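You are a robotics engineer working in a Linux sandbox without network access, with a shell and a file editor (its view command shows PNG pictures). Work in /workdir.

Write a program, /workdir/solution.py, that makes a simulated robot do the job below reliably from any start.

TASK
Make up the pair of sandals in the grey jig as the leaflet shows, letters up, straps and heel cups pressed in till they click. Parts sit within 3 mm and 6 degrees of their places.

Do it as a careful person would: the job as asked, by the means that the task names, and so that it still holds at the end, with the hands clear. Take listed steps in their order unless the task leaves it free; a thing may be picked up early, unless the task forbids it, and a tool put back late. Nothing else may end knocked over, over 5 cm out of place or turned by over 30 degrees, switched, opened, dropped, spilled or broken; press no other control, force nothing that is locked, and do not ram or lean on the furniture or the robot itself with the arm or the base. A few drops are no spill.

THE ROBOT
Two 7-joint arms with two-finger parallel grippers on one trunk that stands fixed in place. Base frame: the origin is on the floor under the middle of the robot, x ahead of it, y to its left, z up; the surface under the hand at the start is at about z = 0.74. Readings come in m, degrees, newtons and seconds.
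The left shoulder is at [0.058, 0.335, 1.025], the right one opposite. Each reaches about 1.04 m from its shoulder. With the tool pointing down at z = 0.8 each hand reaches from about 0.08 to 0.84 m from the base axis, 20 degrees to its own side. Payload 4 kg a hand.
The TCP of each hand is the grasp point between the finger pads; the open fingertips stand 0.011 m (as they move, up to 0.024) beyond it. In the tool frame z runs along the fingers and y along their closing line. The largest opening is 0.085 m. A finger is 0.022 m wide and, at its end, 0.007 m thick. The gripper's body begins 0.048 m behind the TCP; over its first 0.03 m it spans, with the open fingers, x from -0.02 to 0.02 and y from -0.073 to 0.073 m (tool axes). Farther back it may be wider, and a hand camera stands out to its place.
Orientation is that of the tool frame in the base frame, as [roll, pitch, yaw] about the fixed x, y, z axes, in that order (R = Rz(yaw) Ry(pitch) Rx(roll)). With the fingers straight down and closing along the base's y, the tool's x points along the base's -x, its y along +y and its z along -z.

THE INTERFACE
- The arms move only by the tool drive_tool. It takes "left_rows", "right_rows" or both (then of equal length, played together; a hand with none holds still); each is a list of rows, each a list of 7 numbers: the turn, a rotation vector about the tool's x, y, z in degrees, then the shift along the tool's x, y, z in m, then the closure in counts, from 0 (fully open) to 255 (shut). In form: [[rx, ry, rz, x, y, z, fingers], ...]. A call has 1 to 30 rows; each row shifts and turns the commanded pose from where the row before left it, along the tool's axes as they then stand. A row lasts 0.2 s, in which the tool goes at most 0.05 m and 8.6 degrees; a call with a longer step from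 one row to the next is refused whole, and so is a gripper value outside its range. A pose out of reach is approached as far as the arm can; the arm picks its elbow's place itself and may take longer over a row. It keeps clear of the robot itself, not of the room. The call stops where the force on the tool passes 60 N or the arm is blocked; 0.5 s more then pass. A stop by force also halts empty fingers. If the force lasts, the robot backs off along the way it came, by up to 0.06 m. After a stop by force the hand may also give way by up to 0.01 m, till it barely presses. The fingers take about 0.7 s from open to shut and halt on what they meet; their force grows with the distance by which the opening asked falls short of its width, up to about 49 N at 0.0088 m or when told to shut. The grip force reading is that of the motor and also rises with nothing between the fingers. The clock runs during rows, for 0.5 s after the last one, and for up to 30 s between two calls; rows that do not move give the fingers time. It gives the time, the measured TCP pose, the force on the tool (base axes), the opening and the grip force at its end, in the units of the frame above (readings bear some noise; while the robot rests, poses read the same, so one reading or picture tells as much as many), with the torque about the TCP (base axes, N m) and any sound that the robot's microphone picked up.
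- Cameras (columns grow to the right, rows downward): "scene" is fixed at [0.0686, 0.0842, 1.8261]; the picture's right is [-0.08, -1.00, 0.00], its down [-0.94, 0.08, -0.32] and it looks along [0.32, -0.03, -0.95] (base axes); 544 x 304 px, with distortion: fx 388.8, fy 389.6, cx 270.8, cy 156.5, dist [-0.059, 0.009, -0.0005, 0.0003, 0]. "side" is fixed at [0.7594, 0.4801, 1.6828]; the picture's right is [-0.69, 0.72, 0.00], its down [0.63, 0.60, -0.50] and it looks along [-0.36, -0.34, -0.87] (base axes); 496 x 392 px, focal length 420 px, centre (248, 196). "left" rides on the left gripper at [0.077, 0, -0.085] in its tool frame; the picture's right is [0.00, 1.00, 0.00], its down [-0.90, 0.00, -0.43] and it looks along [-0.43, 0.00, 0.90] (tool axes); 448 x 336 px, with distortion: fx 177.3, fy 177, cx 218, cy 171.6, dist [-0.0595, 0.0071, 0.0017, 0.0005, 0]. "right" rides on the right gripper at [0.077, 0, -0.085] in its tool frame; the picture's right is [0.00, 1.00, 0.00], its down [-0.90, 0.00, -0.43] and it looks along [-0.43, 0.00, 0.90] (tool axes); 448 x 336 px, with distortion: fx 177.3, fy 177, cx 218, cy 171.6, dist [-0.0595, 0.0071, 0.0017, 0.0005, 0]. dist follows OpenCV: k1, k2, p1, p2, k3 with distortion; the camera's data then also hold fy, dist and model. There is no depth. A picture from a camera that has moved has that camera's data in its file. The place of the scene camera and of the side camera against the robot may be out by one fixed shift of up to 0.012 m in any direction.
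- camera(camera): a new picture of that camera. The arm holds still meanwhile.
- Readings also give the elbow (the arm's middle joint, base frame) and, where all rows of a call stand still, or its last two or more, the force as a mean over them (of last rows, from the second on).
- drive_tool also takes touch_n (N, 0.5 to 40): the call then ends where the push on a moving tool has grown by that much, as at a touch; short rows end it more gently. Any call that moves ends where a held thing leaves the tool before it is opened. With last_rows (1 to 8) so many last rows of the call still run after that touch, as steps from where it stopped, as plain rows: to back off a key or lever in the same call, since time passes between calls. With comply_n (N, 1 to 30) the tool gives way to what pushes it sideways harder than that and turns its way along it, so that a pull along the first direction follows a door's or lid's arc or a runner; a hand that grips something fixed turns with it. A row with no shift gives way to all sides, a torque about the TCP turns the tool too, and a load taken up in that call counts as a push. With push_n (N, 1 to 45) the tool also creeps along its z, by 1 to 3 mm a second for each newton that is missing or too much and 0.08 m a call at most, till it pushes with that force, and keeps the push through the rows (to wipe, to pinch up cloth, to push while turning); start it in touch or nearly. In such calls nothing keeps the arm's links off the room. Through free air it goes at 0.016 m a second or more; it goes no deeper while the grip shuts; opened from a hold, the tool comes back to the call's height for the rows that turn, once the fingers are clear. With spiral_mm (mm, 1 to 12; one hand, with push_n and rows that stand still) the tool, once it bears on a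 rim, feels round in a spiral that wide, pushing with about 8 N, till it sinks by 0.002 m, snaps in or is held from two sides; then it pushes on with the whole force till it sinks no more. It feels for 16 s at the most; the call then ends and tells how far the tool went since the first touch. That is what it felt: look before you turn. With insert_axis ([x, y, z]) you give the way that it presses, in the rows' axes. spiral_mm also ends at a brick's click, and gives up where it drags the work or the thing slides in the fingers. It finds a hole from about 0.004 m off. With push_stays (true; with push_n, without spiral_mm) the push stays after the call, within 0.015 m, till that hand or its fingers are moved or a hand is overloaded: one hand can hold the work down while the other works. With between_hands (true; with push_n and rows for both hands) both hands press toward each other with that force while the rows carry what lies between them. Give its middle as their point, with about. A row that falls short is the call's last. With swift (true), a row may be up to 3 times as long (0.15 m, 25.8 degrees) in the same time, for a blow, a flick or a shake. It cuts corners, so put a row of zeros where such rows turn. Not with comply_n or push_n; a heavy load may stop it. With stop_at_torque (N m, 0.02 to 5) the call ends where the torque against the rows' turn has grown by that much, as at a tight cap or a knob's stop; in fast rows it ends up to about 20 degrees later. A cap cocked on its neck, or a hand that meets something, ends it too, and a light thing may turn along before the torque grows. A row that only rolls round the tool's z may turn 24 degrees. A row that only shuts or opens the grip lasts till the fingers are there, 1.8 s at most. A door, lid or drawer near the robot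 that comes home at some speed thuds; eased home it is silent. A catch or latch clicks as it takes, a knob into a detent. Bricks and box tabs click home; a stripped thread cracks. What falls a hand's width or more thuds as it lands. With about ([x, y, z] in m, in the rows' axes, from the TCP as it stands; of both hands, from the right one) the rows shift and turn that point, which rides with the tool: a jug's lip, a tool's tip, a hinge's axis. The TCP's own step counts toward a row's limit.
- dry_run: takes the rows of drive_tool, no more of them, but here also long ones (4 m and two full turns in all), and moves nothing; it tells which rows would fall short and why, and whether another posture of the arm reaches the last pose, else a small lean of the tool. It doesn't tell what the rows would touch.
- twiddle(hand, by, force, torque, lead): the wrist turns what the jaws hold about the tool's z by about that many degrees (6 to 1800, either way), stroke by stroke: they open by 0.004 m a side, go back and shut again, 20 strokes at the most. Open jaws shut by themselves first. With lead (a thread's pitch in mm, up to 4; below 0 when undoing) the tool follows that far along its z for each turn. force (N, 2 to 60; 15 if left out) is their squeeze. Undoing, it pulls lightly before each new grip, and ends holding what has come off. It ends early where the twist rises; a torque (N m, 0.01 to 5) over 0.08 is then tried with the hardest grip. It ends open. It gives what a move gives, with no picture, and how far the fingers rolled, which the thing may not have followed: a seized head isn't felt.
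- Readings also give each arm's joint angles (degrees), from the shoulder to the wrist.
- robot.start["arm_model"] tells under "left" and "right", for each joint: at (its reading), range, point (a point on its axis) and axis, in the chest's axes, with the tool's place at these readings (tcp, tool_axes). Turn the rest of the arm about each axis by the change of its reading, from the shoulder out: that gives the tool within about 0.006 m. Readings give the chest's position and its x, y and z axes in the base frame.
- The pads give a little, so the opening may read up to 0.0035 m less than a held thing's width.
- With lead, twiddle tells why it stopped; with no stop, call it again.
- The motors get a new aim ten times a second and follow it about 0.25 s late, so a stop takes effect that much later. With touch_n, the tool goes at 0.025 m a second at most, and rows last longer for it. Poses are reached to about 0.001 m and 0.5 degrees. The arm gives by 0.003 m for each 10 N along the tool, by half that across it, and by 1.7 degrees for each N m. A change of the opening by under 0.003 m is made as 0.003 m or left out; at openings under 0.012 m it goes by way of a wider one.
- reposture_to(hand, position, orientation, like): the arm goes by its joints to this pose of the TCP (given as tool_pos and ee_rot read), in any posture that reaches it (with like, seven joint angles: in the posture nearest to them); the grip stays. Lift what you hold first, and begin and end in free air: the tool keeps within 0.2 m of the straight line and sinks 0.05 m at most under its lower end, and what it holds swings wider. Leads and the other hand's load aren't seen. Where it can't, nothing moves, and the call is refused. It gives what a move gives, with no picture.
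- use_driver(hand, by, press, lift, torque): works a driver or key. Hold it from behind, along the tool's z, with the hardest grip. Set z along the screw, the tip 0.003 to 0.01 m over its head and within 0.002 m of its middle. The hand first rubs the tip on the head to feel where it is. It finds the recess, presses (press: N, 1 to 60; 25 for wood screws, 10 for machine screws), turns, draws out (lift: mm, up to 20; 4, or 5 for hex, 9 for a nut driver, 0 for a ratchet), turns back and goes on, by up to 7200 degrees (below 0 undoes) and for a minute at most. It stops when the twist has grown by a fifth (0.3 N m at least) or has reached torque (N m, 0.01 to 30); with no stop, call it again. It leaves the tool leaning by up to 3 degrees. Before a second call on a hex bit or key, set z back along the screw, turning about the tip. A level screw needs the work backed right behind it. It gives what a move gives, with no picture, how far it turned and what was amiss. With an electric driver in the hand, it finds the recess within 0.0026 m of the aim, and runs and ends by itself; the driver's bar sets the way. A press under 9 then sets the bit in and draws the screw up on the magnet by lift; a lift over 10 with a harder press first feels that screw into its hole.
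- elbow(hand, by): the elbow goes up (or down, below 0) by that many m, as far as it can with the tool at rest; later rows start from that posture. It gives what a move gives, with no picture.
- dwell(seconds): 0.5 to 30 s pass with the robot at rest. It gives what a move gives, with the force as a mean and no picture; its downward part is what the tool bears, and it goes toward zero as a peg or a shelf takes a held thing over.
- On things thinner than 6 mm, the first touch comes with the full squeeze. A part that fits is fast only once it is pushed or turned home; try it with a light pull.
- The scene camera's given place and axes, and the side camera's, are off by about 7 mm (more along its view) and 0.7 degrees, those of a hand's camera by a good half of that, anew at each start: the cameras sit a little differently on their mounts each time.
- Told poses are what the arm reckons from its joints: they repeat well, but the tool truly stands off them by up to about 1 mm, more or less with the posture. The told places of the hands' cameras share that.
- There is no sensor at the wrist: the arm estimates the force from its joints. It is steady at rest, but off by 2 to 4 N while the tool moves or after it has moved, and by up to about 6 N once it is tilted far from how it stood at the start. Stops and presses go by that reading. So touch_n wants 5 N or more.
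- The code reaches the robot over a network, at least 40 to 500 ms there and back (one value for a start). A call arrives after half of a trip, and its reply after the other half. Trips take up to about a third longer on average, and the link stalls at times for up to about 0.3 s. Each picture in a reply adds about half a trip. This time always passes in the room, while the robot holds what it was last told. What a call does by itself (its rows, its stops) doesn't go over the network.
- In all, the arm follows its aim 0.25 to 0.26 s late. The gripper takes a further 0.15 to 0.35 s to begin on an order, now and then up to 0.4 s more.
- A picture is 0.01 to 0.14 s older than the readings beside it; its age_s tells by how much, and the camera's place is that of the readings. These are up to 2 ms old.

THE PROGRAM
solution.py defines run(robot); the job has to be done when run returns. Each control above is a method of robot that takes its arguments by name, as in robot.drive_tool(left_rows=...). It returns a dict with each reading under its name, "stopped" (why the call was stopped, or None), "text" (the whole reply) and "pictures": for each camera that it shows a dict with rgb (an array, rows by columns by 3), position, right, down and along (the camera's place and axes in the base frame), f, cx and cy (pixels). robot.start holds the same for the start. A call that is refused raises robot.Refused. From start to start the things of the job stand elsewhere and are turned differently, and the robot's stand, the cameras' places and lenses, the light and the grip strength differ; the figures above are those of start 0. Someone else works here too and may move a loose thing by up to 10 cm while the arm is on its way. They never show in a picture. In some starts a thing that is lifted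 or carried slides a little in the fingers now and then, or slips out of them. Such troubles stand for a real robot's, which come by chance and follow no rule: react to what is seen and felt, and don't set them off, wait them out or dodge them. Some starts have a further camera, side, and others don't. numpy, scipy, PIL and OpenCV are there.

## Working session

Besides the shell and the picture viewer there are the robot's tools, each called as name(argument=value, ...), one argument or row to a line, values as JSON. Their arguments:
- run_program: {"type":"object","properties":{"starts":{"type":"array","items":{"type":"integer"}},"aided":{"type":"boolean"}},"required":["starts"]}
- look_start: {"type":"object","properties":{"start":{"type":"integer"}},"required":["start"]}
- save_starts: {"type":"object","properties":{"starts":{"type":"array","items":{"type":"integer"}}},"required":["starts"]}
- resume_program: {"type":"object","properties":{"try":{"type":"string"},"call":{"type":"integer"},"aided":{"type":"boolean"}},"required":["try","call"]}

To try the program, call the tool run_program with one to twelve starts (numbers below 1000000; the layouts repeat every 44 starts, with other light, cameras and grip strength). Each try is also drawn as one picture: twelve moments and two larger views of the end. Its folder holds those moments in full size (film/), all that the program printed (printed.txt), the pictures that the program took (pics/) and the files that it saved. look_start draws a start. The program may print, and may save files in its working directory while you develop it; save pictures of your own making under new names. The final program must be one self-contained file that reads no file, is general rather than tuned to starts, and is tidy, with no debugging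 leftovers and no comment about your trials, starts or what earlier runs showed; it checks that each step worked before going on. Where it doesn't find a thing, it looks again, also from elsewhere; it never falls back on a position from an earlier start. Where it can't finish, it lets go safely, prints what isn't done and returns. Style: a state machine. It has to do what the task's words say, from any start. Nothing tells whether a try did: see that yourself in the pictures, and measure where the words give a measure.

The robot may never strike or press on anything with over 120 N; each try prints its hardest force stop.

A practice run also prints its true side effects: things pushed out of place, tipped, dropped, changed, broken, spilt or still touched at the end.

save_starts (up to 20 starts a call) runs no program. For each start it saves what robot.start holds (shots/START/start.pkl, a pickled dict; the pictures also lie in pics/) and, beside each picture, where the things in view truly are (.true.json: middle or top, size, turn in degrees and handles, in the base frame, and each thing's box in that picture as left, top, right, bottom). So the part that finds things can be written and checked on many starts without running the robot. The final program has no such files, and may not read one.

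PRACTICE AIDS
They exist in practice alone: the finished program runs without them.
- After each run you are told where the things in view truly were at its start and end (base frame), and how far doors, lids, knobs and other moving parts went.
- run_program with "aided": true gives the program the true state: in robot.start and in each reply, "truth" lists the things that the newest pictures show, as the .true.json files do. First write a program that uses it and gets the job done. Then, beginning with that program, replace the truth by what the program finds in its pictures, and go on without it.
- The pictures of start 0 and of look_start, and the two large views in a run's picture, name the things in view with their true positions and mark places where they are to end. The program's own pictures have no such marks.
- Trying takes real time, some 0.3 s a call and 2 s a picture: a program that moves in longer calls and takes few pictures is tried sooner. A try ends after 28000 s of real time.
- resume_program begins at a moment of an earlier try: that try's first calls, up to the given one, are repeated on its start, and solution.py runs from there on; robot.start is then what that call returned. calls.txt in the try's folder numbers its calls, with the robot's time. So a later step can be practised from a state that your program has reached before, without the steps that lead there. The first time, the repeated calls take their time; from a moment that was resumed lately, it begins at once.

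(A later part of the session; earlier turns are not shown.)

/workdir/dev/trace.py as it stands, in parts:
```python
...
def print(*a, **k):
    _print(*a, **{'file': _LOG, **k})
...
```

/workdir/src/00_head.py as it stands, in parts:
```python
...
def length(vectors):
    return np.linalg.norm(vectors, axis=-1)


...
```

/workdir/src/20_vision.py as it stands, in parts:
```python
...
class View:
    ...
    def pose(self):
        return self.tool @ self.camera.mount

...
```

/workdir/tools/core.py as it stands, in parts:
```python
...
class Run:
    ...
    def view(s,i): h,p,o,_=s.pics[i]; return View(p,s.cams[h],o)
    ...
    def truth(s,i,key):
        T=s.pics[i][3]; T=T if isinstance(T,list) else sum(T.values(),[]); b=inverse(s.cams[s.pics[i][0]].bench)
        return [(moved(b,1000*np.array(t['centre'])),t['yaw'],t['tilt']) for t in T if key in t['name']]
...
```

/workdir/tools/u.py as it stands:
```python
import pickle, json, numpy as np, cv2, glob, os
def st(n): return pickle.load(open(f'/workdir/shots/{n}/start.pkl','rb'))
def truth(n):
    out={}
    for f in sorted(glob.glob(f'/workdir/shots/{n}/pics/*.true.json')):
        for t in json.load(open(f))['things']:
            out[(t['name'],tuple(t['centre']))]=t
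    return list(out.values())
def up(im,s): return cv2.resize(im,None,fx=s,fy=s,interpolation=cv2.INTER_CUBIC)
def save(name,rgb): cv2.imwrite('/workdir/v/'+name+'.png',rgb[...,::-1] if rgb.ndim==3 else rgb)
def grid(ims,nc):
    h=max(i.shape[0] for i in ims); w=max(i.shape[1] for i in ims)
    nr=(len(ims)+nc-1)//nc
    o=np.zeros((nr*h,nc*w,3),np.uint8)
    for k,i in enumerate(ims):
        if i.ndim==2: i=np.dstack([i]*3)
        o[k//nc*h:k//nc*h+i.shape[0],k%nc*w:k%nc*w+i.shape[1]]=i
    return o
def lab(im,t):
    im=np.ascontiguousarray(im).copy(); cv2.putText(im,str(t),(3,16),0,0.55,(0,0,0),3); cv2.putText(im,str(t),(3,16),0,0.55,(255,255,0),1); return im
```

run_program(
  starts=[39,28,1,0,4,12,43,23],
  aided=true,
)

```text
start 39: the program ran to its end; ended at 742 s after 606 calls; force stops 0; side effects: none; picture: runs/014_start39/film.png
truly, at the start (base frame, m): left sandal outsole middle [0.635, 0.1, 0.77], turned 0.0 degrees; left sandal midsole middle [0.633, 0.195, 0.763], turned 0.0 degrees; left sandal footbed middle [0.635, 0.304, 0.764], turned 0.0 degrees; orange heel cushion middle [0.499, 0.378, 0.745], turned -58.0 degrees; right sandal outsole middle [0.635, -0.28, 0.77], turned 0.0 degrees; right sandal midsole middle [0.626, -0.369, 0.763], turned -2.0 degrees; right sandal footbed middle [0.635, -0.484, 0.764], turned 0.0 degrees; orange heel cushion middle [0.416, -0.543, 0.745], turned 170.0 degrees; red strap middle [0.445, -0.036, 0.747], turned -23.0 degrees; yellow strap middle [0.417, 0.358, 0.747], turned -70.0 degrees; blue strap middle [0.473, 0.188, 0.775], turned -90.0 degrees; green heel cup middle [0.473, 0.255, 0.768], turned -90.0 degrees; red strap middle [0.437, -0.298, 0.764], turned -147.0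 degrees; yellow strap middle [0.404, -0.171, 0.747], turned 176.0 degrees; blue strap middle [0.473, -0.372, 0.775], turned -90.0 degrees; green heel cup middle [0.473, -0.435, 0.768], turned -90.0 degrees
truly, at the end (base frame, m): left sandal outsole middle [0.585, -0.028, 0.762], turned 0.0 degrees; left sandal midsole middle [0.584, -0.029, 0.761], turned 0.0 degrees; left sandal footbed middle [0.505, 0.032, 0.757], turned -1.0 degrees; orange heel cushion middle [0.442, 0.028, 0.745], turned -104.0 degrees; right sandal outsole middle [0.585, -0.152, 0.762], turned 0.0 degrees; right sandal midsole middle [0.584, -0.152, 0.761], turned 0.0 degrees; right sandal footbed middle [0.584, -0.152, 0.768], turned 0.0 degrees; orange heel cushion middle [0.416, -0.543, 0.745], turned 170.0 degrees; red strap middle [0.445, -0.036, 0.747], turned -23.0 degrees; yellow strap middle [0.417, 0.358, 0.747], turned -70.0 degrees; blue strap middle [0.473, 0.188, 0.775], turned -90.0 degrees; green heel cup middle [0.473, 0.255, 0.768], turned -90.0 degrees; red strap middle [0.437, -0.298, 0.764], turned -147.0 degrees; yellow strap middle [0.404, -0.171, 0.747], turned 176.0 degrees; blue strap middle [0.473, -0.372, 0.775], turned -90.0 degrees; green heel cup middle [0.473, -0.435, 0.768], turned -90.0 degrees
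LEFT: cushion of the left sandal pics 129 time 741.7 cpu 106 tries [2, 2, 2, 2, 3, 2, 14, 0, 0, 0, 0, 0, 0, 0, 0, 0]

start 28: the program ran to its end; ended at 743 s after 632 calls; force stops 0; side effects: none; picture: runs/014_start28/film.png
truly, at the start (base frame, m): left sandal outsole middle [0.685, 0.1, 0.77], turned 0.0 degrees; left sandal midsole middle [0.685, 0.202, 0.763], turned 0.0 degrees; left sandal footbed middle [0.685, 0.304, 0.764], turned 0.0 degrees; orange heel cushion middle [0.471, 0.286, 0.745], turned -119.0 degrees; right sandal outsole middle [0.685, -0.28, 0.77], turned 0.0 degrees; right sandal midsole middle [0.685, -0.382, 0.763], turned 0.0 degrees; right sandal footbed middle [0.684, -0.476, 0.764], turned 4.0 degrees; orange heel cushion middle [0.568, -0.276, 0.751], turned 82.0 degrees; red strap middle [0.517, -0.029, 0.756], turned 9.0 degrees; yellow strap middle [0.738, 0.389, 0.747], turned -29.0 degrees; blue strap middle [0.523, 0.188, 0.775], turned -90.0 degrees; green heel cup middle [0.571, 0.387, 0.764], turned 38.0 degrees; red strap middle [0.476, -0.258, 0.753], turned 162.0 degrees; yellow strap middle [0.482, -0.203, 0.747], turned -14.0 degrees; blue strap middle [0.523, -0.372, 0.775], turned -90.0 degrees; green heel cup middle [0.523, -0.435, 0.768], turned -90.0 degrees
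truly, at the end (base frame, m): left sandal outsole middle [0.716, -0.148, 0.758], turned -7.0 degrees; left sandal midsole middle [0.685, 0.202, 0.763], turned 0.0 degrees; left sandal footbed middle [0.685, 0.304, 0.764], turned 0.0 degrees; orange heel cushion middle [0.471, 0.286, 0.745], turned -119.0 degrees; right sandal outsole middle [0.685, -0.28, 0.77], turned 0.0 degrees; right sandal midsole middle [0.685, -0.382, 0.763], turned 0.0 degrees; right sandal footbed middle [0.684, -0.476, 0.764], turned 4.0 degrees; orange heel cushion middle [0.568, -0.276, 0.751], turned 82.0 degrees; red strap middle [0.528, 0.102, 0.762], turned 30.0 degrees; yellow strap middle [0.738, 0.389, 0.747], turned -29.0 degrees; blue strap middle [0.523, 0.188, 0.775], turned -90.0 degrees; green heel cup middle [0.571, 0.387, 0.764], turned 38.0 degrees; red strap middle [0.476, -0.258, 0.753], turned 162.0 degrees; yellow strap middle [0.482, -0.203, 0.747], turned -14.0 degrees; blue strap middle [0.523, -0.372, 0.775], turned -90.0 degrees; green heel cup middle [0.523, -0.435, 0.768], turned -90.0 degrees
LEFT: outsole of the left sandal pics 187 time 743.2 cpu 126 tries [14, 0, 0, 0, 0, 0, 0, 0, 0, 0, 0, 0, 0, 0, 0, 0]

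start 1: the program ran to its end; ended at 1197 s after 914 calls; force stops 0; side effects: none; picture: runs/014_start1/film.png
truly, at the start (base frame, m): left sandal outsole middle [0.585, 0.1, 0.77], turned 0.0 degrees; left sandal midsole middle [0.585, 0.202, 0.763], turned 0.0 degrees; left sandal footbed middle [0.577, 0.301, 0.764], turned -5.0 degrees; orange heel cushion middle [0.445, 0.375, 0.745], turned 98.0 degrees; right sandal outsole middle [0.585, -0.28, 0.77], turned 0.0 degrees; right sandal midsole middle [0.585, -0.382, 0.763], turned 0.0 degrees; right sandal footbed middle [0.58, -0.487, 0.764], turned -5.0 degrees; orange heel cushion middle [0.36, -0.476, 0.745], turned 70.0 degrees; red strap middle [0.39, 0.049, 0.747], turned 53.0 degrees; yellow strap middle [0.353, 0.209, 0.747], turned 156.0 degrees; blue strap middle [0.423, 0.188, 0.775], turned -90.0 degrees; green heel cup middle [0.423, 0.255, 0.768], turned -90.0 degrees; red strap middle [0.358, -0.067, 0.747], turned 177.0 degrees; yellow strap middle [0.389, -0.164, 0.747], turned 73.0 degrees; blue strap middle [0.423, -0.372, 0.775], turned -90.0 degrees; green heel cup middle [0.423, -0.435, 0.768], turned -90.0 degrees
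truly, at the end (base frame, m): left sandal outsole middle [0.536, -0.028, 0.762], turned 0.0 degrees; left sandal midsole middle [0.536, -0.028, 0.761], turned 0.0 degrees; left sandal footbed middle [0.536, -0.028, 0.768], turned 0.0 degrees; orange heel cushion middle [0.473, -0.029, 0.769], turned 78.0 degrees; right sandal outsole middle [0.536, -0.152, 0.762], turned 0.0 degrees; right sandal midsole middle [0.536, -0.152, 0.761], turned 0.0 degrees; right sandal footbed middle [0.536, -0.152, 0.768], turned 0.0 degrees; orange heel cushion middle [0.473, -0.151, 0.769], turned 107.0 degrees; red strap middle [0.582, -0.028, 0.776], turned -180.0 degrees; yellow strap middle [0.549, -0.028, 0.781], turned -180.0 degrees; blue strap middle [0.516, -0.028, 0.785], turned 0.0 degrees; green heel cup middle [0.472, -0.028, 0.778], turned 0.0 degrees; red strap middle [0.582, -0.152, 0.776], turned 180.0 degrees; yellow strap middle [0.549, -0.152, 0.781], turned 180.0 degrees; blue strap middle [0.516, -0.151, 0.785], turned 180.0 degrees; green heel cup middle [0.472, -0.151, 0.778], turned -1.0 degrees
LEFT: None pics 161 time 1196.7 cpu 96 tries [2, 2, 2, 2, 2, 2, 2, 2, 3, 2, 3, 2, 2, 2, 2, 2]

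start 0: the program ran to its end; ended at 1117 s after 947 calls; force stops 0; side effects: none; picture: runs/014_start0/film.png
truly, at the start (base frame, m): left sandal outsole middle [0.535, 0.25, 0.77], turned 0.0 degrees; left sandal midsole middle [0.535, 0.352, 0.763], turned 0.0 degrees; left sandal footbed middle [0.53, 0.452, 0.764], turned -2.0 degrees; orange heel cushion middle [0.322, 0.378, 0.745], turned -61.0 degrees; right sandal outsole middle [0.535, -0.13, 0.77], turned 0.0 degrees; right sandal midsole middle [0.535, -0.232, 0.763], turned 0.0 degrees; right sandal footbed middle [0.535, -0.334, 0.764], turned 0.0 degrees; orange heel cushion middle [0.49, -0.032, 0.757], turned -75.0 degrees; red strap middle [0.358, 0.187, 0.747], turned -56.0 degrees; yellow strap middle [0.373, 0.289, 0.77], turned -90.0 degrees; blue strap middle [0.373, 0.338, 0.775], turned -90.0 degrees; green heel cup middle [0.373, 0.405, 0.768], turned -90.0 degrees; red strap middle [0.329, -0.038, 0.747], turned 175.0 degrees; yellow strap middle [0.329, -0.335, 0.758], turned -8.0 degrees; blue strap middle [0.373, -0.222, 0.775], turned -90.0 degrees; green heel cup middle [0.373, -0.285, 0.768], turned -90.0 degrees
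truly, at the end (base frame, m): left sandal outsole middle [0.486, 0.123, 0.762], turned 0.0 degrees; left sandal midsole middle [0.486, 0.123, 0.761], turned 0.0 degrees; left sandal footbed middle [0.486, 0.123, 0.768], turned 0.0 degrees; orange heel cushion middle [0.423, 0.123, 0.769], turned -67.0 degrees; right sandal outsole middle [0.485, -0.002, 0.762], turned 0.0 degrees; right sandal midsole middle [0.485, -0.002, 0.761], turned -1.0 degrees; right sandal footbed middle [0.485, -0.002, 0.768], turned -1.0 degrees; orange heel cushion middle [0.422, 0.0, 0.769], turned -84.0 degrees; red strap middle [0.532, 0.122, 0.776], turned -180.0 degrees; yellow strap middle [0.499, 0.122, 0.781], turned 0.0 degrees; blue strap middle [0.466, 0.122, 0.785], turned 0.0 degrees; green heel cup middle [0.422, 0.122, 0.778], turned 0.0 degrees; red strap middle [0.531, -0.002, 0.776], turned 180.0 degrees; yellow strap middle [0.498, -0.002, 0.781], turned 0.0 degrees; blue strap middle [0.465, -0.002, 0.785], turned 179.0 degrees; green heel cup middle [0.421, -0.001, 0.778], turned -1.0 degrees
LEFT: None pics 168 time 1116.6 cpu 95 tries [2, 3, 2, 2, 2, 2, 3, 2, 3, 2, 2, 2, 2, 2, 2, 2]

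start 4: the program ran to its end; ended at 1390 s after 1138 calls; force stops 0; side effects: none; picture: runs/014_start4/film.png
truly, at the start (base frame, m): left sandal outsole middle [0.585, 0.2, 0.77], turned 0.0 degrees; left sandal midsole middle [0.585, 0.302, 0.763], turned 0.0 degrees; left sandal footbed middle [0.58, 0.404, 0.764], turned -4.0 degrees; orange heel cushion middle [0.364, 0.386, 0.745], turned 49.0 degrees; right sandal outsole middle [0.585, -0.18, 0.77], turned 0.0 degrees; right sandal midsole middle [0.585, -0.282, 0.763], turned 0.0 degrees; right sandal footbed middle [0.577, -0.377, 0.764], turned 4.0 degrees; orange heel cushion middle [0.434, -0.178, 0.76], turned -36.0 degrees; red strap middle [0.377, 0.148, 0.747], turned 14.0 degrees; yellow strap middle [0.489, 0.299, 0.759], turned -171.0 degrees; blue strap middle [0.423, 0.288, 0.775], turned -90.0 degrees; green heel cup middle [0.423, 0.355, 0.768], turned -90.0 degrees; red strap middle [0.391, -0.091, 0.747], turned -105.0 degrees; yellow strap middle [0.36, -0.459, 0.747], turned 177.0 degrees; blue strap middle [0.423, -0.272, 0.775], turned -90.0 degrees; green heel cup middle [0.423, -0.335, 0.768], turned -90.0 degrees
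truly, at the end (base frame, m): left sandal outsole middle [0.535, 0.072, 0.762], turned 0.0 degrees; left sandal midsole middle [0.535, 0.072, 0.761], turned 0.0 degrees; left sandal footbed middle [0.535, 0.072, 0.768], turned 0.0 degrees; orange heel cushion middle [0.471, 0.072, 0.769], turned 41.0 degrees; right sandal outsole middle [0.536, -0.052, 0.762], turned 0.0 degrees; right sandal midsole middle [0.536, -0.052, 0.761], turned 0.0 degrees; right sandal footbed middle [0.536, -0.052, 0.768], turned 0.0 degrees; orange heel cushion middle [0.473, -0.052, 0.769], turned -37.0 degrees; red strap middle [0.581, 0.072, 0.776], turned 180.0 degrees; yellow strap middle [0.548, 0.072, 0.781], turned -180.0 degrees; blue strap middle [0.515, 0.072, 0.785], turned 0.0 degrees; green heel cup middle [0.471, 0.072, 0.778], turned 1.0 degrees; red strap middle [0.582, -0.052, 0.776], turned -180.0 degrees; yellow strap middle [0.549, -0.052, 0.781], turned 180.0 degrees; blue strap middle [0.516, -0.052, 0.785], turned -180.0 degrees; green heel cup middle [0.472, -0.052, 0.778], turned -1.0 degrees
LEFT: None pics 221 time 1390.1 cpu 145 tries [2, 5, 3, 2, 2, 2, 2, 3, 2, 3, 2, 3, 2, 2, 2, 2]

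start 12: the program ran to its end; ended at 1342 s after 1126 calls; force stops 0; side effects: none; picture: runs/014_start12/film.png
truly, at the start (base frame, m): left sandal outsole middle [0.635, 0.2, 0.77], turned 0.0 degrees; left sandal midsole middle [0.635, 0.302, 0.763], turned 0.0 degrees; left sandal footbed middle [0.633, 0.402, 0.764], turned 1.0 degrees; orange heel cushion middle [0.432, 0.147, 0.745], turned -155.0 degrees; right sandal outsole middle [0.635, -0.18, 0.77], turned 0.0 degrees; right sandal midsole middle [0.63, -0.278, 0.763], turned -4.0 degrees; right sandal footbed middle [0.634, -0.373, 0.763], turned 3.0 degrees; orange heel cushion middle [0.417, -0.315, 0.745], turned -91.0 degrees; red strap middle [0.531, 0.285, 0.759], turned -159.0 degrees; yellow strap middle [0.539, 0.483, 0.747], turned 153.0 degrees; blue strap middle [0.473, 0.288, 0.775], turned -90.0 degrees; green heel cup middle [0.473, 0.355, 0.768], turned -90.0 degrees; red strap middle [0.435, -0.086, 0.747], turned -164.0 degrees; yellow strap middle [0.439, 0.026, 0.747], turned 148.0 degrees; blue strap middle [0.473, -0.272, 0.775], turned -90.0 degrees; green heel cup middle [0.473, -0.335, 0.768], turned -90.0 degrees
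truly, at the end (base frame, m): left sandal outsole middle [0.585, 0.072, 0.762], turned 0.0 degrees; left sandal midsole middle [0.585, 0.072, 0.761], turned 0.0 degrees; left sandal footbed middle [0.585, 0.073, 0.768], turned 0.0 degrees; orange heel cushion middle [0.522, 0.072, 0.769], turned -138.0 degrees; right sandal outsole middle [0.585, -0.052, 0.762], turned -1.0 degrees; right sandal midsole middle [0.585, -0.052, 0.761], turned -1.0 degrees; right sandal footbed middle [0.589, -0.021, 0.768], turned 16.0 degrees; orange heel cushion middle [0.522, -0.05, 0.777], turned -42.0 degrees; red strap middle [0.631, 0.229, 0.755], turned -108.0 degrees; yellow strap middle [0.539, 0.483, 0.747], turned 153.0 degrees; blue strap middle [0.473, 0.288, 0.775], turned -90.0 degrees; green heel cup middle [0.473, 0.355, 0.768], turned -90.0 degrees; red strap middle [0.435, -0.086, 0.747], turned -164.0 degrees; yellow strap middle [0.439, 0.026, 0.747], turned 148.0 degrees; blue strap middle [0.473, -0.272, 0.775], turned -90.0 degrees; green heel cup middle [0.473, -0.335, 0.768], turned -90.0 degrees
LEFT: cushion of the right sandal pics 226 time 1342.0 cpu 134 tries [2, 2, 3, 2, 2, 2, 2, 14, 0, 0, 0, 0, 0, 0, 0, 0]

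start 43: the program ran to its end; ended at 1291 s after 1334 calls; force stops 0; side effects: none; picture: runs/014_start43/film.png
truly, at the start (base frame, m): left sandal outsole middle [0.535, 0.15, 0.77], turned 0.0 degrees; left sandal midsole middle [0.535, 0.252, 0.763], turned 0.0 degrees; left sandal footbed middle [0.534, 0.338, 0.762], turned -1.0 degrees; orange heel cushion middle [0.503, -0.014, 0.757], turned -69.0 degrees; right sandal outsole middle [0.535, -0.23, 0.77], turned 0.0 degrees; right sandal midsole middle [0.535, -0.332, 0.763], turned 0.0 degrees; right sandal footbed middle [0.535, -0.434, 0.764], turned 0.0 degrees; orange heel cushion middle [0.313, -0.488, 0.745], turned -19.0 degrees; red strap middle [0.341, -0.055, 0.747], turned -68.0 degrees; yellow strap middle [0.355, 0.044, 0.753], turned -180.0 degrees; blue strap middle [0.373, 0.238, 0.775], turned -90.0 degrees; green heel cup middle [0.373, 0.305, 0.768], turned -90.0 degrees; red strap middle [0.639, -0.54, 0.747], turned 55.0 degrees; yellow strap middle [0.334, -0.146, 0.747], turned -42.0 degrees; blue strap middle [0.373, -0.322, 0.775], turned -90.0 degrees; green heel cup middle [0.373, -0.385, 0.768], turned -90.0 degrees
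truly, at the end (base frame, m): left sandal outsole middle [0.485, 0.022, 0.762], turned 0.0 degrees; left sandal midsole middle [0.485, 0.021, 0.761], turned 0.0 degrees; left sandal footbed middle [0.485, 0.022, 0.768], turned 0.0 degrees; orange heel cushion middle [0.422, 0.021, 0.769], turned -73.0 degrees; right sandal outsole middle [0.485, -0.101, 0.762], turned 0.0 degrees; right sandal midsole middle [0.485, -0.102, 0.761], turned 0.0 degrees; right sandal footbed middle [0.485, -0.101, 0.768], turned 0.0 degrees; orange heel cushion middle [0.422, -0.101, 0.769], turned 27.0 degrees; red strap middle [0.531, 0.022, 0.776], turned -180.0 degrees; yellow strap middle [0.498, 0.022, 0.781], turned 180.0 degrees; blue strap middle [0.373, 0.238, 0.775], turned -90.0 degrees; green heel cup middle [0.373, 0.305, 0.768], turned -90.0 degrees; red strap middle [0.531, -0.101, 0.776], turned -180.0 degrees; yellow strap middle [0.334, -0.146, 0.747], turned -42.0 degrees; blue strap middle [0.373, -0.322, 0.775], turned -90.0 degrees; green heel cup middle [0.373, -0.385, 0.768], turned -90.0 degrees
LEFT: yellow strap of the right sandal pics 300 time 1291.0 cpu 146 tries [4, 2, 2, 2, 2, 2, 2, 2, 2, 3, 2, 14, 0, 0, 0, 0]

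start 23: the program ran to its end; ended at 1139 s after 1002 calls; force stops 0; side effects: none; picture: runs/014_start23/film.png
truly, at the start (base frame, m): left sandal outsole middle [0.485, 0.15, 0.77], turned 0.0 degrees; left sandal midsole middle [0.485, 0.252, 0.763], turned 0.0 degrees; left sandal footbed middle [0.475, 0.356, 0.764], turned 3.0 degrees; orange heel cushion middle [0.321, 0.425, 0.745], turned 6.0 degrees; right sandal outsole middle [0.485, -0.23, 0.77], turned 0.0 degrees; right sandal midsole middle [0.484, -0.335, 0.763], turned 6.0 degrees; right sandal footbed middle [0.485, -0.434, 0.764], turned 0.0 degrees; orange heel cushion middle [0.359, -0.496, 0.745], turned 21.0 degrees; red strap middle [0.549, 0.087, 0.747], turned -178.0 degrees; yellow strap middle [0.29, 0.081, 0.747], turned 86.0 degrees; blue strap middle [0.323, 0.238, 0.775], turned -90.0 degrees; green heel cup middle [0.323, 0.305, 0.768], turned -90.0 degrees; red strap middle [0.264, -0.069, 0.747], turned -71.0 degrees; yellow strap middle [0.323, -0.271, 0.77], turned -90.0 degrees; blue strap middle [0.323, -0.322, 0.775], turned -90.0 degrees; green heel cup middle [0.323, -0.385, 0.768], turned -90.0 degrees
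truly, at the end (base frame, m): left sandal outsole middle [0.436, 0.022, 0.762], turned 0.0 degrees; left sandal midsole middle [0.436, 0.022, 0.761], turned 0.0 degrees; left sandal footbed middle [0.436, 0.022, 0.768], turned 0.0 degrees; orange heel cushion middle [0.372, 0.022, 0.769], turned -25.0 degrees; right sandal outsole middle [0.435, -0.102, 0.762], turned 0.0 degrees; right sandal midsole middle [0.435, -0.102, 0.761], turned 0.0 degrees; right sandal footbed middle [0.435, -0.102, 0.768], turned 0.0 degrees; orange heel cushion middle [0.371, -0.101, 0.769], turned 63.0 degrees; red strap middle [0.482, 0.022, 0.776], turned 180.0 degrees; yellow strap middle [0.449, 0.022, 0.781], turned 179.0 degrees; blue strap middle [0.416, 0.022, 0.785], turned 0.0 degrees; green heel cup middle [0.372, 0.022, 0.778], turned 0.0 degrees; red strap middle [0.481, -0.102, 0.776], turned 180.0 degrees; yellow strap middle [0.448, -0.102, 0.781], turned -180.0 degrees; blue strap middle [0.415, -0.102, 0.785], turned -180.0 degrees; green heel cup middle [0.371, -0.102, 0.778], turned 0.0 degrees
LEFT: None pics 187 time 1138.6 cpu 106 tries [2, 2, 2, 2, 2, 2, 2, 3, 3, 4, 2, 2, 2, 2, 2, 2]
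```

```bash
cd /workdir; cat > tools/S <<'EOF'
#!/bin/bash
# S run 'pattern of step' [lines] [-s]: log from the first CHOOSE of that step
/workdir/tools/L $1 0 99999 $4 | awk -v p="$2" 'index($0,"CHOOSE [" p){f=1} f' | grep -v "^CARRY\|^ALIGN\|^LOWER\|^APPROACH" | sed -E 's/^(PICK|RELEASE|PRESS|LAY_ASIDE|SET_DOWN) .*/\1/; s/ j7 -?[0-9]+//; s/the commanded pose.*//' | head -${3:-40}
EOF
chmod +x tools/S; tools/S 014_start39 "footbed l" 48 -s | grep -v "refit right\|goal off"; echo; tools/S 014_start12 "footbed r" 44 -s | grep -v "plan"
```

```text
CHOOSE [footbed l] 
 plan FIT left footbed left c0.3 w68+12 d1.0 [78.2 394.2 34.6] t0 h-5 > [28. 62. 39.6] t0 h-5
 refit left footbed True sup 0.98 n3 moved 0.2/0 -> [50.2 394.3 19.8] r[-0.1 0.1 -0. ] err [0.2 -0.9 -0.7]
 plan FIT left footbed left c0.3 w68+12 d1.0 [78.2 394.4 34.4] t0 h-5 > [28. 62. 39.6] t0 h-5
PICK
 hold sup 0.97 slid [-0.1 -0. -0.1] rot [-0. -0. 0.2] -> [50.2 394.1 45.1] r[-0.3 0. -0. ] err [0.3 -1.1 -0.4]
 #264 327s l dr10 [46.6 185. 57.7] t0 h-5 w0.0 g18 F[-1. -0. 1.]  7  the held thing left the tool; 
RELEASE
INSPECT [footbed l] left footbed [18.6 185. 43. ] r[-0.1 -0.1 -0.1]
 refit left footbed False sup 0.14 n3 moved 0.0/0 -> [18.6 185. 43. ] r[-0.1 -0.1 -0.1] err [-17.4 -128.1 23.5]
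CHOOSE [footbed l] 
 plan FIT left footbed left c1.5 w55+12 d-0.0 [10.7 319.9 37.3] t19 h3 > [-25.2 65.3 43.9] t0 h3
 refit left footbed True sup 0.97 n3 moved 0.2/0 -> [36. 310.8 19.2] r[-18.5 0.1 0.3] err [0. -1.1 -0.6]
 plan FIT left footbed left c1.7 w50+12 d-0.0 [-12.1 318.4 37.7] t18 h4 > [-48.1 63.7 43.9] t0 h4
PICK
 hold sup 0.98 slid [0. 0. 0.2] rot [-0.1 0. -0.1] -> [35.2 310.6 44.1] r[-18.5 -0.1 0.6] err [0.2 -1.3 -0.7]
 hold sup 0.99 slid [-0. 0. 0.1] rot [-0.1 -0.1 0. ] -> [-1.4 62.3 36.7] r[-0. -0.3 -0. ] err [0.6 -0.9 -0.9]
RELEASE
INSPECT [footbed l] left footbed [0.3 61. 24.8] r[0.1 -0.2 -0.1]
 refit left footbed True sup 0.99 n3 moved 0.8/0 -> [0.3 61.3 24. ] r[-0.1 0.1 -0.1] err [0.2 -0.9 -0.5]
CHOOSE [footbed l] 
PRESS
CHOOSE [footbed r] 
 plan FIT right footbed right c0.3 w68+12 d1.0 [78.1 -394. 35.4] t1 h5 > [28. -62. 39.6] t0 h5
 plan FIT right footbed right c0.3 w68+12 d1.0 [78.1 -394.1 35.2] t0 h5 > [28. -62. 39.6] t0 h5
PICK
 hold sup 0.99 slid [-0.1 0. -0. ] rot [0.2 0.1 0. ] -> [50. -393.2 45.5] r[0.1 -0.2 0.1] err [1. -1. 0.6]
 hold sup 0.98 slid [0. 0. 0.] rot [0.2 0.1 0. ] -> [0.5 -62. 37. ] r[0.4 -0.3 0. ] err [1.8 -0.8 0.2]
RELEASE
INSPECT [footbed r] right footbed [0.1 -62.3 25.7] r[-0.1 0.1 -0.1]
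CHOOSE [footbed r] 
PRESS
CHOOSE [cushion l] 
 plan FIT cushion left c0.6 w24+12 d6.4 [-85.9 467.2 24.4] t3 h-37 > [-63.1 62. 54.8] t0 h-60
 refit yellow strap True sup 0.86 n2 moved 0.4/1 -> [-162.3 442.5 7.8] r[-101.8 41.9 100.6] err [-0.1 -1. 0.1]
 refit cushion True sup 0.87 n3 moved 0.4/1 -> [-86.1 468. 5.2] r[3.9 -0.5 53.2] err [-0.1 -1.3 -0.3]
 plan FIT cushion left c0.6 w24+12 d6.4 [-85.7 466.8 24.7] t4 h-37 > [-63. 62. 54.8] t0 h-60
PICK
 hold sup 0.98 slid [-0.2 -0.1 -0.1] rot [-0. -0. -0.] -> [-86.1 468.6 30.3] r[3.8 -0.5 53.4] err [-0.1 -1.7 -0.2]
 hold sup 0.95 slid [-0.1 0.1 -0. ] rot [-0. 0. -0.] -> [-65.2 61.5 41.4] r[-0.1 -0. 29.8] err [-0.2 -1.7 -1.2]
RELEASE
INSPECT [cushion l] cushion [-63.6 61.9 36. ] r[0.1 0. 30.3]
 refit red strap True sup 0.86 n3 moved 0.3/1 -> [-136.1 53.3 7.5] r[-124.8 6.7 123.8] err [0.2 -1.5 -0.1]

CHOOSE [footbed r] 
 refit right footbed True sup 0.95 n3 moved 0.6/0 -> [49.2 -385. 19.6] r[-20.5 -3.4 2.3] err [-0.1 -0.4 -1.1]
PICK
 hold sup 0.97 slid [0.3 0.1 0. ] rot [0.2 -0. 0.4] -> [49.2 -385.8 44.6] r[-20.3 -3.5 1.9] err [-0.1 -1.2 -0.1]
 hold sup 0.99 slid [0.1 0. 0. ] rot [0.1 -0.1 0. ] -> [0. -61. 37.2] r[0.4 0.1 0.2] err [0.1 0.1 -1.3]
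 goal off [0. 0. 0.] r[0. 0. 0.]
RELEASE
INSPECT [footbed r] right footbed [-0.8 -62.5 24.5] r[-0.1 0. -0.3]
 refit right footbed True sup 0.99 n3 moved 0.4/1 -> [-0.7 -62.2 24.3] r[0.1 0.1 -0.9] err [0.4 0. -1.1]
CHOOSE [footbed r] 
PRESS
CHOOSE [cushion l] 
 refit cushion True sup 0.66 n3 moved 0.9/4 -> [-153.3 136.6 5.7] r[4.7 -0.1 -1.7] err [-0.4 -0.5 -0.6]
PICK
 hold sup 0.87 slid [-0.1 0. -0. ] rot [0. 0. 0.] -> [-152.7 136.3 31.1] r[4.7 -0.2 -1.7] err [-0.8 -1.8 -1.1]
 hold sup 0.85 slid [-0. 0.1 0. ] rot [0. 0. -0.] -> [-62.5 62.1 43.1] r[0.2 -0.1 14.9] err [0.5 -1. -1.2]
 goal off [-0.2 -0.1 -0.3] r[-0. 0. -0.1]
RELEASE
INSPECT [cushion l] cushion [-63.3 61.8 36.7] r[0.1 0.4 14.5]
 refit cushion True sup 0.81 n3 moved 6.5/6 -> [-62.9 62.2 30.2] r[1.6 -4.9 -0.3] err [0.1 0.2 -0.1]
CHOOSE [cushion l] 
PRESS
CHOOSE [cushion r] 
 refit heel cup True sup 0.72 n3 moved 0.7/3 -> [-111.7 -365.5 21.7] r[0. 0.6 -89.8] err [0.2 -0. -1.6]
 refit blue strap True sup 0.92 n3 moved 0.5/0 -> [-111.6 -281.6 21.9] r[2.6 2.5 -89.8] err [0.4 -0. -1.7]
 refit cushion True sup 0.77 n3 moved 0.4/2 -> [-168.4 -326. 4.9] r[1.5 -0.1 52.3] err [-0.4 -0.7 -1.5]
PICK
 hold sup 0.57 slid [-0. -0.1 -0. ] rot [-0. 0. -0.] -> [-167.6 -326. 30.2] r[1.4 -0.2 52.3] err [0.4 -0.7 -1.2]
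 hold sup 0.52 slid [0. -0.1 0. ] rot [-0. -0. -0.] -> [-65. -60.9 42. ] r[-0.1 0.2 60.3] err [0. -0.6 -1.4]
 goal off [-0.4 0.2 0.3] r[-0. -0. -0.4]
RELEASE
INSPECT [cushion r] cushion [-63.6 -62.2 35.6] r[0.5 0.2 59.2]
 refit cushion True sup 0.63 n3 moved 0.3/9 -> [-63.3 -62.1 35.6] r[-4.2 3.9 6.1] err [-0.3 -0.8 -1.8]
CHOOSE [cushion r] 
 refit cushion True sup 0.77 n3 moved 0.6/4 -> [-63.3 -62.6 35.4] r[-3.7 0.3 8.4] err [-0.2 -1.3 -2.1]
PICK
```

```bash
cd /workdir/tools; cat > mv.py <<'EOF'
from core import *
# true moves of things between pictures in states where nothing is handled
for tag in sys.argv[1:]:
    r=Run(tag); last={}
    for i,(h,p,o,T) in enumerate(r.pics):
        if not T: continue
        T=T if isinstance(T,list) else sum(T.values(),[]); k=max(j for j,e in enumerate(r.ev) if e[2]<=i)
        for t in T:
            if 'sandal' in t['name']:
                c=1000*np.array(t['centre']); l=last.get(t['name'])
                if l and length(c-l[0])>8 and r.ev[k][0]!='hold' and l[2]!='hold': print(tag,t['name'],'pic',l[1],l[2],l[3],'->',i,r.ev[k][:2],c-l[0])
                last[t['name']]=c,i,r.ev[k][0],r.ev[k][1]
EOF
python3 mv.py 014_start{39,12,28,1,0,4,43,23}
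```

```text
014_start28 left sandal outsole pic 28 inspect 112 -> 29 ('inspect', 112) [  1. -90.   1.]
014_start28 left sandal outsole pic 29 inspect 112 -> 30 ('inspect', 112) [49. 46.  0.]
014_start28 left sandal outsole pic 30 inspect 112 -> 31 ('survey', 122) [-112.  480.   55.]
014_start28 left sandal outsole pic 31 survey 122 -> 32 ('survey', 122) [  -2. -192.   -7.]
014_start28 left sandal outsole pic 32 survey 122 -> 33 ('survey', 122) [   0. -188.    0.]
014_start28 left sandal outsole pic 33 survey 122 -> 34 ('survey', 122) [166.  -2. -14.]
014_start28 left sandal outsole pic 34 survey 122 -> 35 ('survey', 122) [ -2. 191.  -1.]
014_start28 left sandal outsole pic 35 survey 122 -> 36 ('survey', 122) [  1. 190.  16.]
014_start28 left sandal outsole pic 36 survey 122 -> 37 ('survey', 122) [-347.   87.  169.]
014_start28 left sandal outsole pic 48 survey 161 -> 49 ('survey', 161) [ 192. -265. -123.]
014_start28 left sandal outsole pic 49 survey 161 -> 50 ('survey', 161) [   0. -190.   -2.]
014_start28 left sandal outsole pic 50 survey 161 -> 51 ('survey', 161) [   1. -189.    1.]
014_start28 left sandal outsole pic 51 survey 161 -> 52 ('survey', 161) [163.   1. -12.]
014_start28 left sandal outsole pic 52 survey 161 -> 53 ('survey', 161) [  33.  -38. -147.]
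014_start4 right sandal outsole pic 27 inspect 121 -> 28 ('inspect', 121) [  0. -90.   1.]
014_start4 right sandal outsole pic 28 inspect 121 -> 29 ('inspect', 121) [51. 45.  0.]
014_start4 right sandal outsole pic 29 inspect 121 -> 30 ('survey', 131) [-111. -481.   51.]
014_start4 right sandal outsole pic 30 survey 131 -> 31 ('survey', 131) [ -2. 191.  -1.]
014_start4 right sandal outsole pic 31 survey 131 -> 32 ('survey', 131) [  0. 189.   0.]
014_start4 right sandal outsole pic 32 survey 131 -> 33 ('survey', 131) [164.   1. -15.]
014_start4 right sandal outsole pic 33 survey 131 -> 34 ('survey', 131) [   1. -190.    2.]
014_start4 right sandal outsole pic 34 survey 131 -> 35 ('survey', 131) [   0. -190.   -1.]
014_start4 right sandal outsole pic 35 survey 131 -> 36 ('survey', 131) [-248.   -8.  183.]
014_start4 right sandal outsole pic 47 survey 171 -> 48 ('survey', 171) [  91.  186. -123.]
014_start4 right sandal outsole pic 48 survey 171 -> 49 ('survey', 171) [ -1. 189.  -1.]
014_start4 right sandal outsole pic 49 survey 171 -> 50 ('survey', 171) [  0. 189.   0.]
014_start4 right sandal outsole pic 50 survey 171 -> 51 ('survey', 171) [164.   0. -11.]
014_start4 right sandal outsole pic 51 survey 171 -> 52 ('survey', 171) [   0. -189.   -1.]
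014_start4 right sandal outsole pic 52 survey 171 -> 53 ('survey', 171) [   1. -190.    0.]
014_start4 right sandal outsole pic 53 survey 171 -> 54 ('survey', 210) [   6.    1. -128.]
014_start4 right sandal midsole pic 53 survey 171 -> 54 ('survey', 210) [5. 8. 0.]
```

```bash
cd /workdir; tools/L 014_start28 96 114; tools/L 014_start4 104 123 | grep -v "^CARRY\|^LOWER"; tools/P <<'EOF'
for tag,key in (('014_start39','left sandal footbed'),('014_start12','right sandal footbed')):
    r=Run(tag); l=None
    for i in range(len(r.pics)):
        T=r.truth(i,key) if r.pics[i][3] else []
        if T:
            k=max(j for j,e in enumerate(r.ev) if e[2]<=i)
            if l is not None and length(T[0][0]-l)>3: print(tag,li,'->',i,r.ev[k][:2],T[0])
            l=T[0][0]; li=i,r.ev[k][:2]
r=Run('014_start28'); q=Run('014_start4')
save('a',grid([x.view(i).raw[::-1,::-1] for x,i in((r,27),(r,28),(q,26),(q,27))],4))
EOF
```

```text
 #96 139s l dr3 [74.1 191.1 66.8] t5 h-5 w84.7 g0 F[2. -2. -0.] j7 -29 
 plan FIT left outsole left c1.0 w68+12 d6.4 [76.7 190.6 36.2] t5 h-5 > [27. 62.1 34.9] t5 h-5
PICK [outsole l] left outsole [49.8 190.3 19.5] r[-0.3 -0.3 0.1]
 #98 141s l dr2 [74. 191. 66.6] t5 h-5 w80.9 g0 F[2. -1. 0.] j7 -29 
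 #99 142s l dr1 [74. 191.1 62. ] t6 h-5 w80.9 g0 F[0. -1. 1.] j7 -29 
 #100 144s l dr5 {T10.0} [75.9 191.3 47.6] t5 h-5 w80.9 g0 F[-0. -0. 1.] j7 -29 
 #101 145s l dr4 {T10.0} [76.2 190.2 36.2] t6 h-5 w80.9 g0 F[0. -1. 1.] j7 -29 
 #102 148s l dr4 [76.7 189.9 38.4] t6 h-5 w34.0 g41 F[-1. 0. 4.] j7 -29 
 #103 149s l dr4 [76.9 190.8 61.1] t6 h-5 w33.7 g41 F[1. -1. 0.] j7 -28 
 hold sup 0.98 slid [-0. -0.1 -0.1] rot [0. -0. 0.1] -> [49.6 190.3 41.7] r[-0.2 -0.4 0.1] err [1.1 0.7 -1.2]
CARRY [outsole l] left outsole [49.6 190.3 41.7] r[-0.2 -0.4 0.1]
 #106 152s l dr6 [26.7 61.1 48.9] t5 h-5 w34.3 g34 F[0. -1. 1.] j7 -39 
ALIGN [outsole l] left outsole [49.6 190.3 41.7] r[-0.2 -0.4 0.1]
 hold sup 0.84 slid [0.9 0.6 0.6] rot [-0.2 1.5 -1.3] -> [1.4 60.8 30.1] r[-0.5 -1.4 1.4] err [1.7 1.3 -0.9]
 goal off [0.5 -0. 0.4] r[0. -0. 0.1]
 #108 153s l dr1 [27. 62.6 47.3] t3 h-6 w33.7 g40 F[1. -1. 1.] j7 -36 
LOWER [outsole l] left outsole [1.4 60.8 30.1] r[-0.5 -1.4 1.4]
 #109 154s l dr1 {T10.0} [27.3 61.7 45.7] t4 h-6 w33.7 g39 F[1. 0. 2.] j7 -37 
 #110 156s l dr4 {T10.0} [27.3 62.7 36.2] t4 h-6 w33.7 g40 F[0. 0. 5.] j7 -37 
RELEASE [outsole l] left outsole [1.4 60.8 30.1] r[-0.5 -1.4 1.4]
 #111 157s l dr2 [26.5 62.4 34. ] t4 h-6 w86.0 g13 F[1. -1. 1.] j7 -37 
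 #112 158s l dr2 [24.5 61.9 64.7] t4 h-6 w86.4 g16 F[0. -1. -1.] j7 -36 
INSPECT [outsole l] left outsole [0.8 62.6 17.5] r[-0.2 0.1 0. ]
 #114 160s l dr5 [-59.4 108.2 81.8] t0 h-0 w86.7 g17 F[0. -2. 1.] j7 -48 
 #105 146s r dr3 [78. -190. 66.5] t1 h5 w85.3 g0 F[0. 0. -0.] j7 -36 
 plan FIT right outsole right c0.6 w68+12 d5.4 [78.3 -190.4 36.3] t0 h5 > [28. -62. 34.] t0 h5
PICK [outsole r] right outsole [50.3 -190.2 19.7] r[0.4 0.1 -0.1]
 #107 147s r dr2 [78.1 -189.9 66.5] t1 h5 w81.3 g0 F[0. 0. -0.] j7 -36 
 #108 148s r dr1 [78.4 -190.5 61.7] t0 h5 w81.3 g0 F[0. 1. -1.] j7 -37 
 #109 150s r dr5 {T10.0} [78.9 -190.9 48.6] t0 h5 w81.3 g0 F[-0. 1. 1.] j7 -38 
 #110 151s r dr5 {T10.0} [78.3 -190.4 35.8] t1 h5 w81.3 g0 F[1. 1. 2.] j7 -38 
 #111 155s r dr4 [78.5 -189.9 38.9] t1 h5 w34.0 g36 F[0. -0. 4.] j7 -38 
 #112 156s r dr4 [78.6 -190.3 61.2] t1 h5 w34.0 g35 F[1. -0. -1.] j7 -37 
 hold sup 0.94 slid [0.1 -0. 0. ] rot [0. 0.1 -0. ] -> [49.9 -190. 42.1] r[0.3 0. -0.1] err [0.3 0.5 -0.1]
 #115 158s r dr6 [28.3 -61.3 48.8] t1 h5 w34.0 g35 F[1. 0. -1.] j7 -51 
ALIGN [outsole r] right outsole [49.9 -190. 42.1] r[0.3 0. -0.1]
 hold sup 0.95 slid [0.1 -0. 0. ] rot [0. 0. 0.] -> [0.4 -61.4 29.8] r[0.3 0.1 -0.1] err [0.5 0. -0.4]
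 goal off [0.3 0.1 0.1] r[0. -0. -0.1]
 #117 160s r dr1 [28.4 -63. 48.1] t0 h5 w34.0 g35 F[1. -1. -1.] j7 -51 
 #118 161s r dr1 {T10.0} [27.5 -61.3 45.3] t0 h5 w34.0 g35 F[0. 1. 1.] j7 -51 
 #119 162s r dr4 {T10.0} [28.2 -62.8 35.1] t1 h5 w34.0 g36 F[-0. -1. 1.] j7 -51 
RELEASE [outsole r] right outsole [0.4 -61.4 29.8] r[0.3 0.1 -0.1]
 #120 164s r dr2 [28.7 -62.1 34.3] t1 h5 w82.7 g5 F[0. -0. -1.] j7 -51 
 #121 165s r dr2 [28.6 -62.8 64.9] t1 h5 w82.7 g5 F[1. 1. -2.] j7 -50 
INSPECT [outsole r] right outsole [0.1 -62.7 15.9] r[0.2 0.1 -0.1]
 #123 167s r dr5 [-60.3 -17.7 79.6] t0 h-0 w82.7 g5 F[1. -1. -0.] j7 -66 
014_start39 (49, ('approach', 239)) -> 50 ('hold', 262) (array([ 49.95, 395.27,  49.56]), 0.0, 0)
014_start39 (50, ('hold', 262)) -> 51 ('inspect', 266) (array([ 35.97, 313.27,  23.56]), 0.0, 18)
014_start39 (56, ('approach', 276)) -> 57 ('hold', 295) (array([ 34.97, 313.27,  48.56]), 1.0, 19)
014_start39 (57, ('hold', 295)) -> 58 ('hold', 298) (array([-1.98, 63.26, 41.56]), 0.0, 0)
014_start39 (58, ('hold', 298)) -> 59 ('inspect', 303) (array([ 0.02, 62.26, 28.56]), 0.0, 0)
014_start39 (80, ('approach', 411)) -> 81 ('hold', 430) (array([ 0.02, 62.26, 53.56]), 0.0, 0)
014_start39 (81, ('hold', 430)) -> 82 ('hold', 433) (array([-0.98, 74.26, 36.56]), 9.0, 2)
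014_start39 (84, ('hold', 443)) -> 85 ('hold', 450) (array([-84.99, 120.24,  21.56]), 4.0, 9)
014_start39 (86, ('hold', 452)) -> 87 ('inspect', 457) (array([-79.99, 123.24,  18.56]), -1.0, 21)
014_start12 (64, ('approach', 323)) -> 65 ('hold', 346) (array([  49.01, -383.27,   48.42]), 2.0, 20)
014_start12 (65, ('hold', 346)) -> 66 ('hold', 349) (array([ -0.03, -61.28,  42.42]), 0.0, 1)
014_start12 (66, ('hold', 349)) -> 67 ('inspect', 354) (array([ -1.03, -62.28,  29.42]), -1.0, 0)
014_start12 (88, ('approach', 462)) -> 89 ('hold', 481) (array([ -0.03, -62.28,  54.42]), -1.0, 0)
014_start12 (89, ('hold', 481)) -> 90 ('hold', 484) (array([ -0.03, -54.28,  37.42]), 6.0, 4)
014_start12 (90, ('hold', 484)) -> 91 ('hold', 489) (array([ -0.03, -55.28,  40.42]), 6.0, 8)
014_start12 (92, ('hold', 494)) -> 93 ('hold', 501) (array([ -1.03, -53.28,  35.42]), 9.0, 14)
014_start12 (101, ('hold', 537)) -> 102 ('hold', 540) (array([ -1.03, -53.28,  38.42]), 10.0, 4)
014_start12 (104, ('hold', 550)) -> 105 ('hold', 557) (array([ -1.03, -51.28,  34.42]), 12.0, 14)
014_start12 (112, ('hold', 591)) -> 113 ('hold', 594) (array([  2.97, -43.28,  40.42]), 9.0, 7)
014_start12 (115, ('hold', 604)) -> 116 ('hold', 611) (array([  2.97, -43.28,  32.42]), 9.0, 14)
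014_start12 (124, ('hold', 647)) -> 125 ('hold', 650) (array([  3.97, -40.28,  38.42]), 10.0, 9)
014_start12 (127, ('hold', 660)) -> 128 ('hold', 667) (array([  0.96, -28.28,  28.42]), 18.0, 15)
014_start12 (135, ('hold', 701)) -> 136 ('hold', 704) (array([  3.96, -30.28,  29.42]), 17.0, 10)
```

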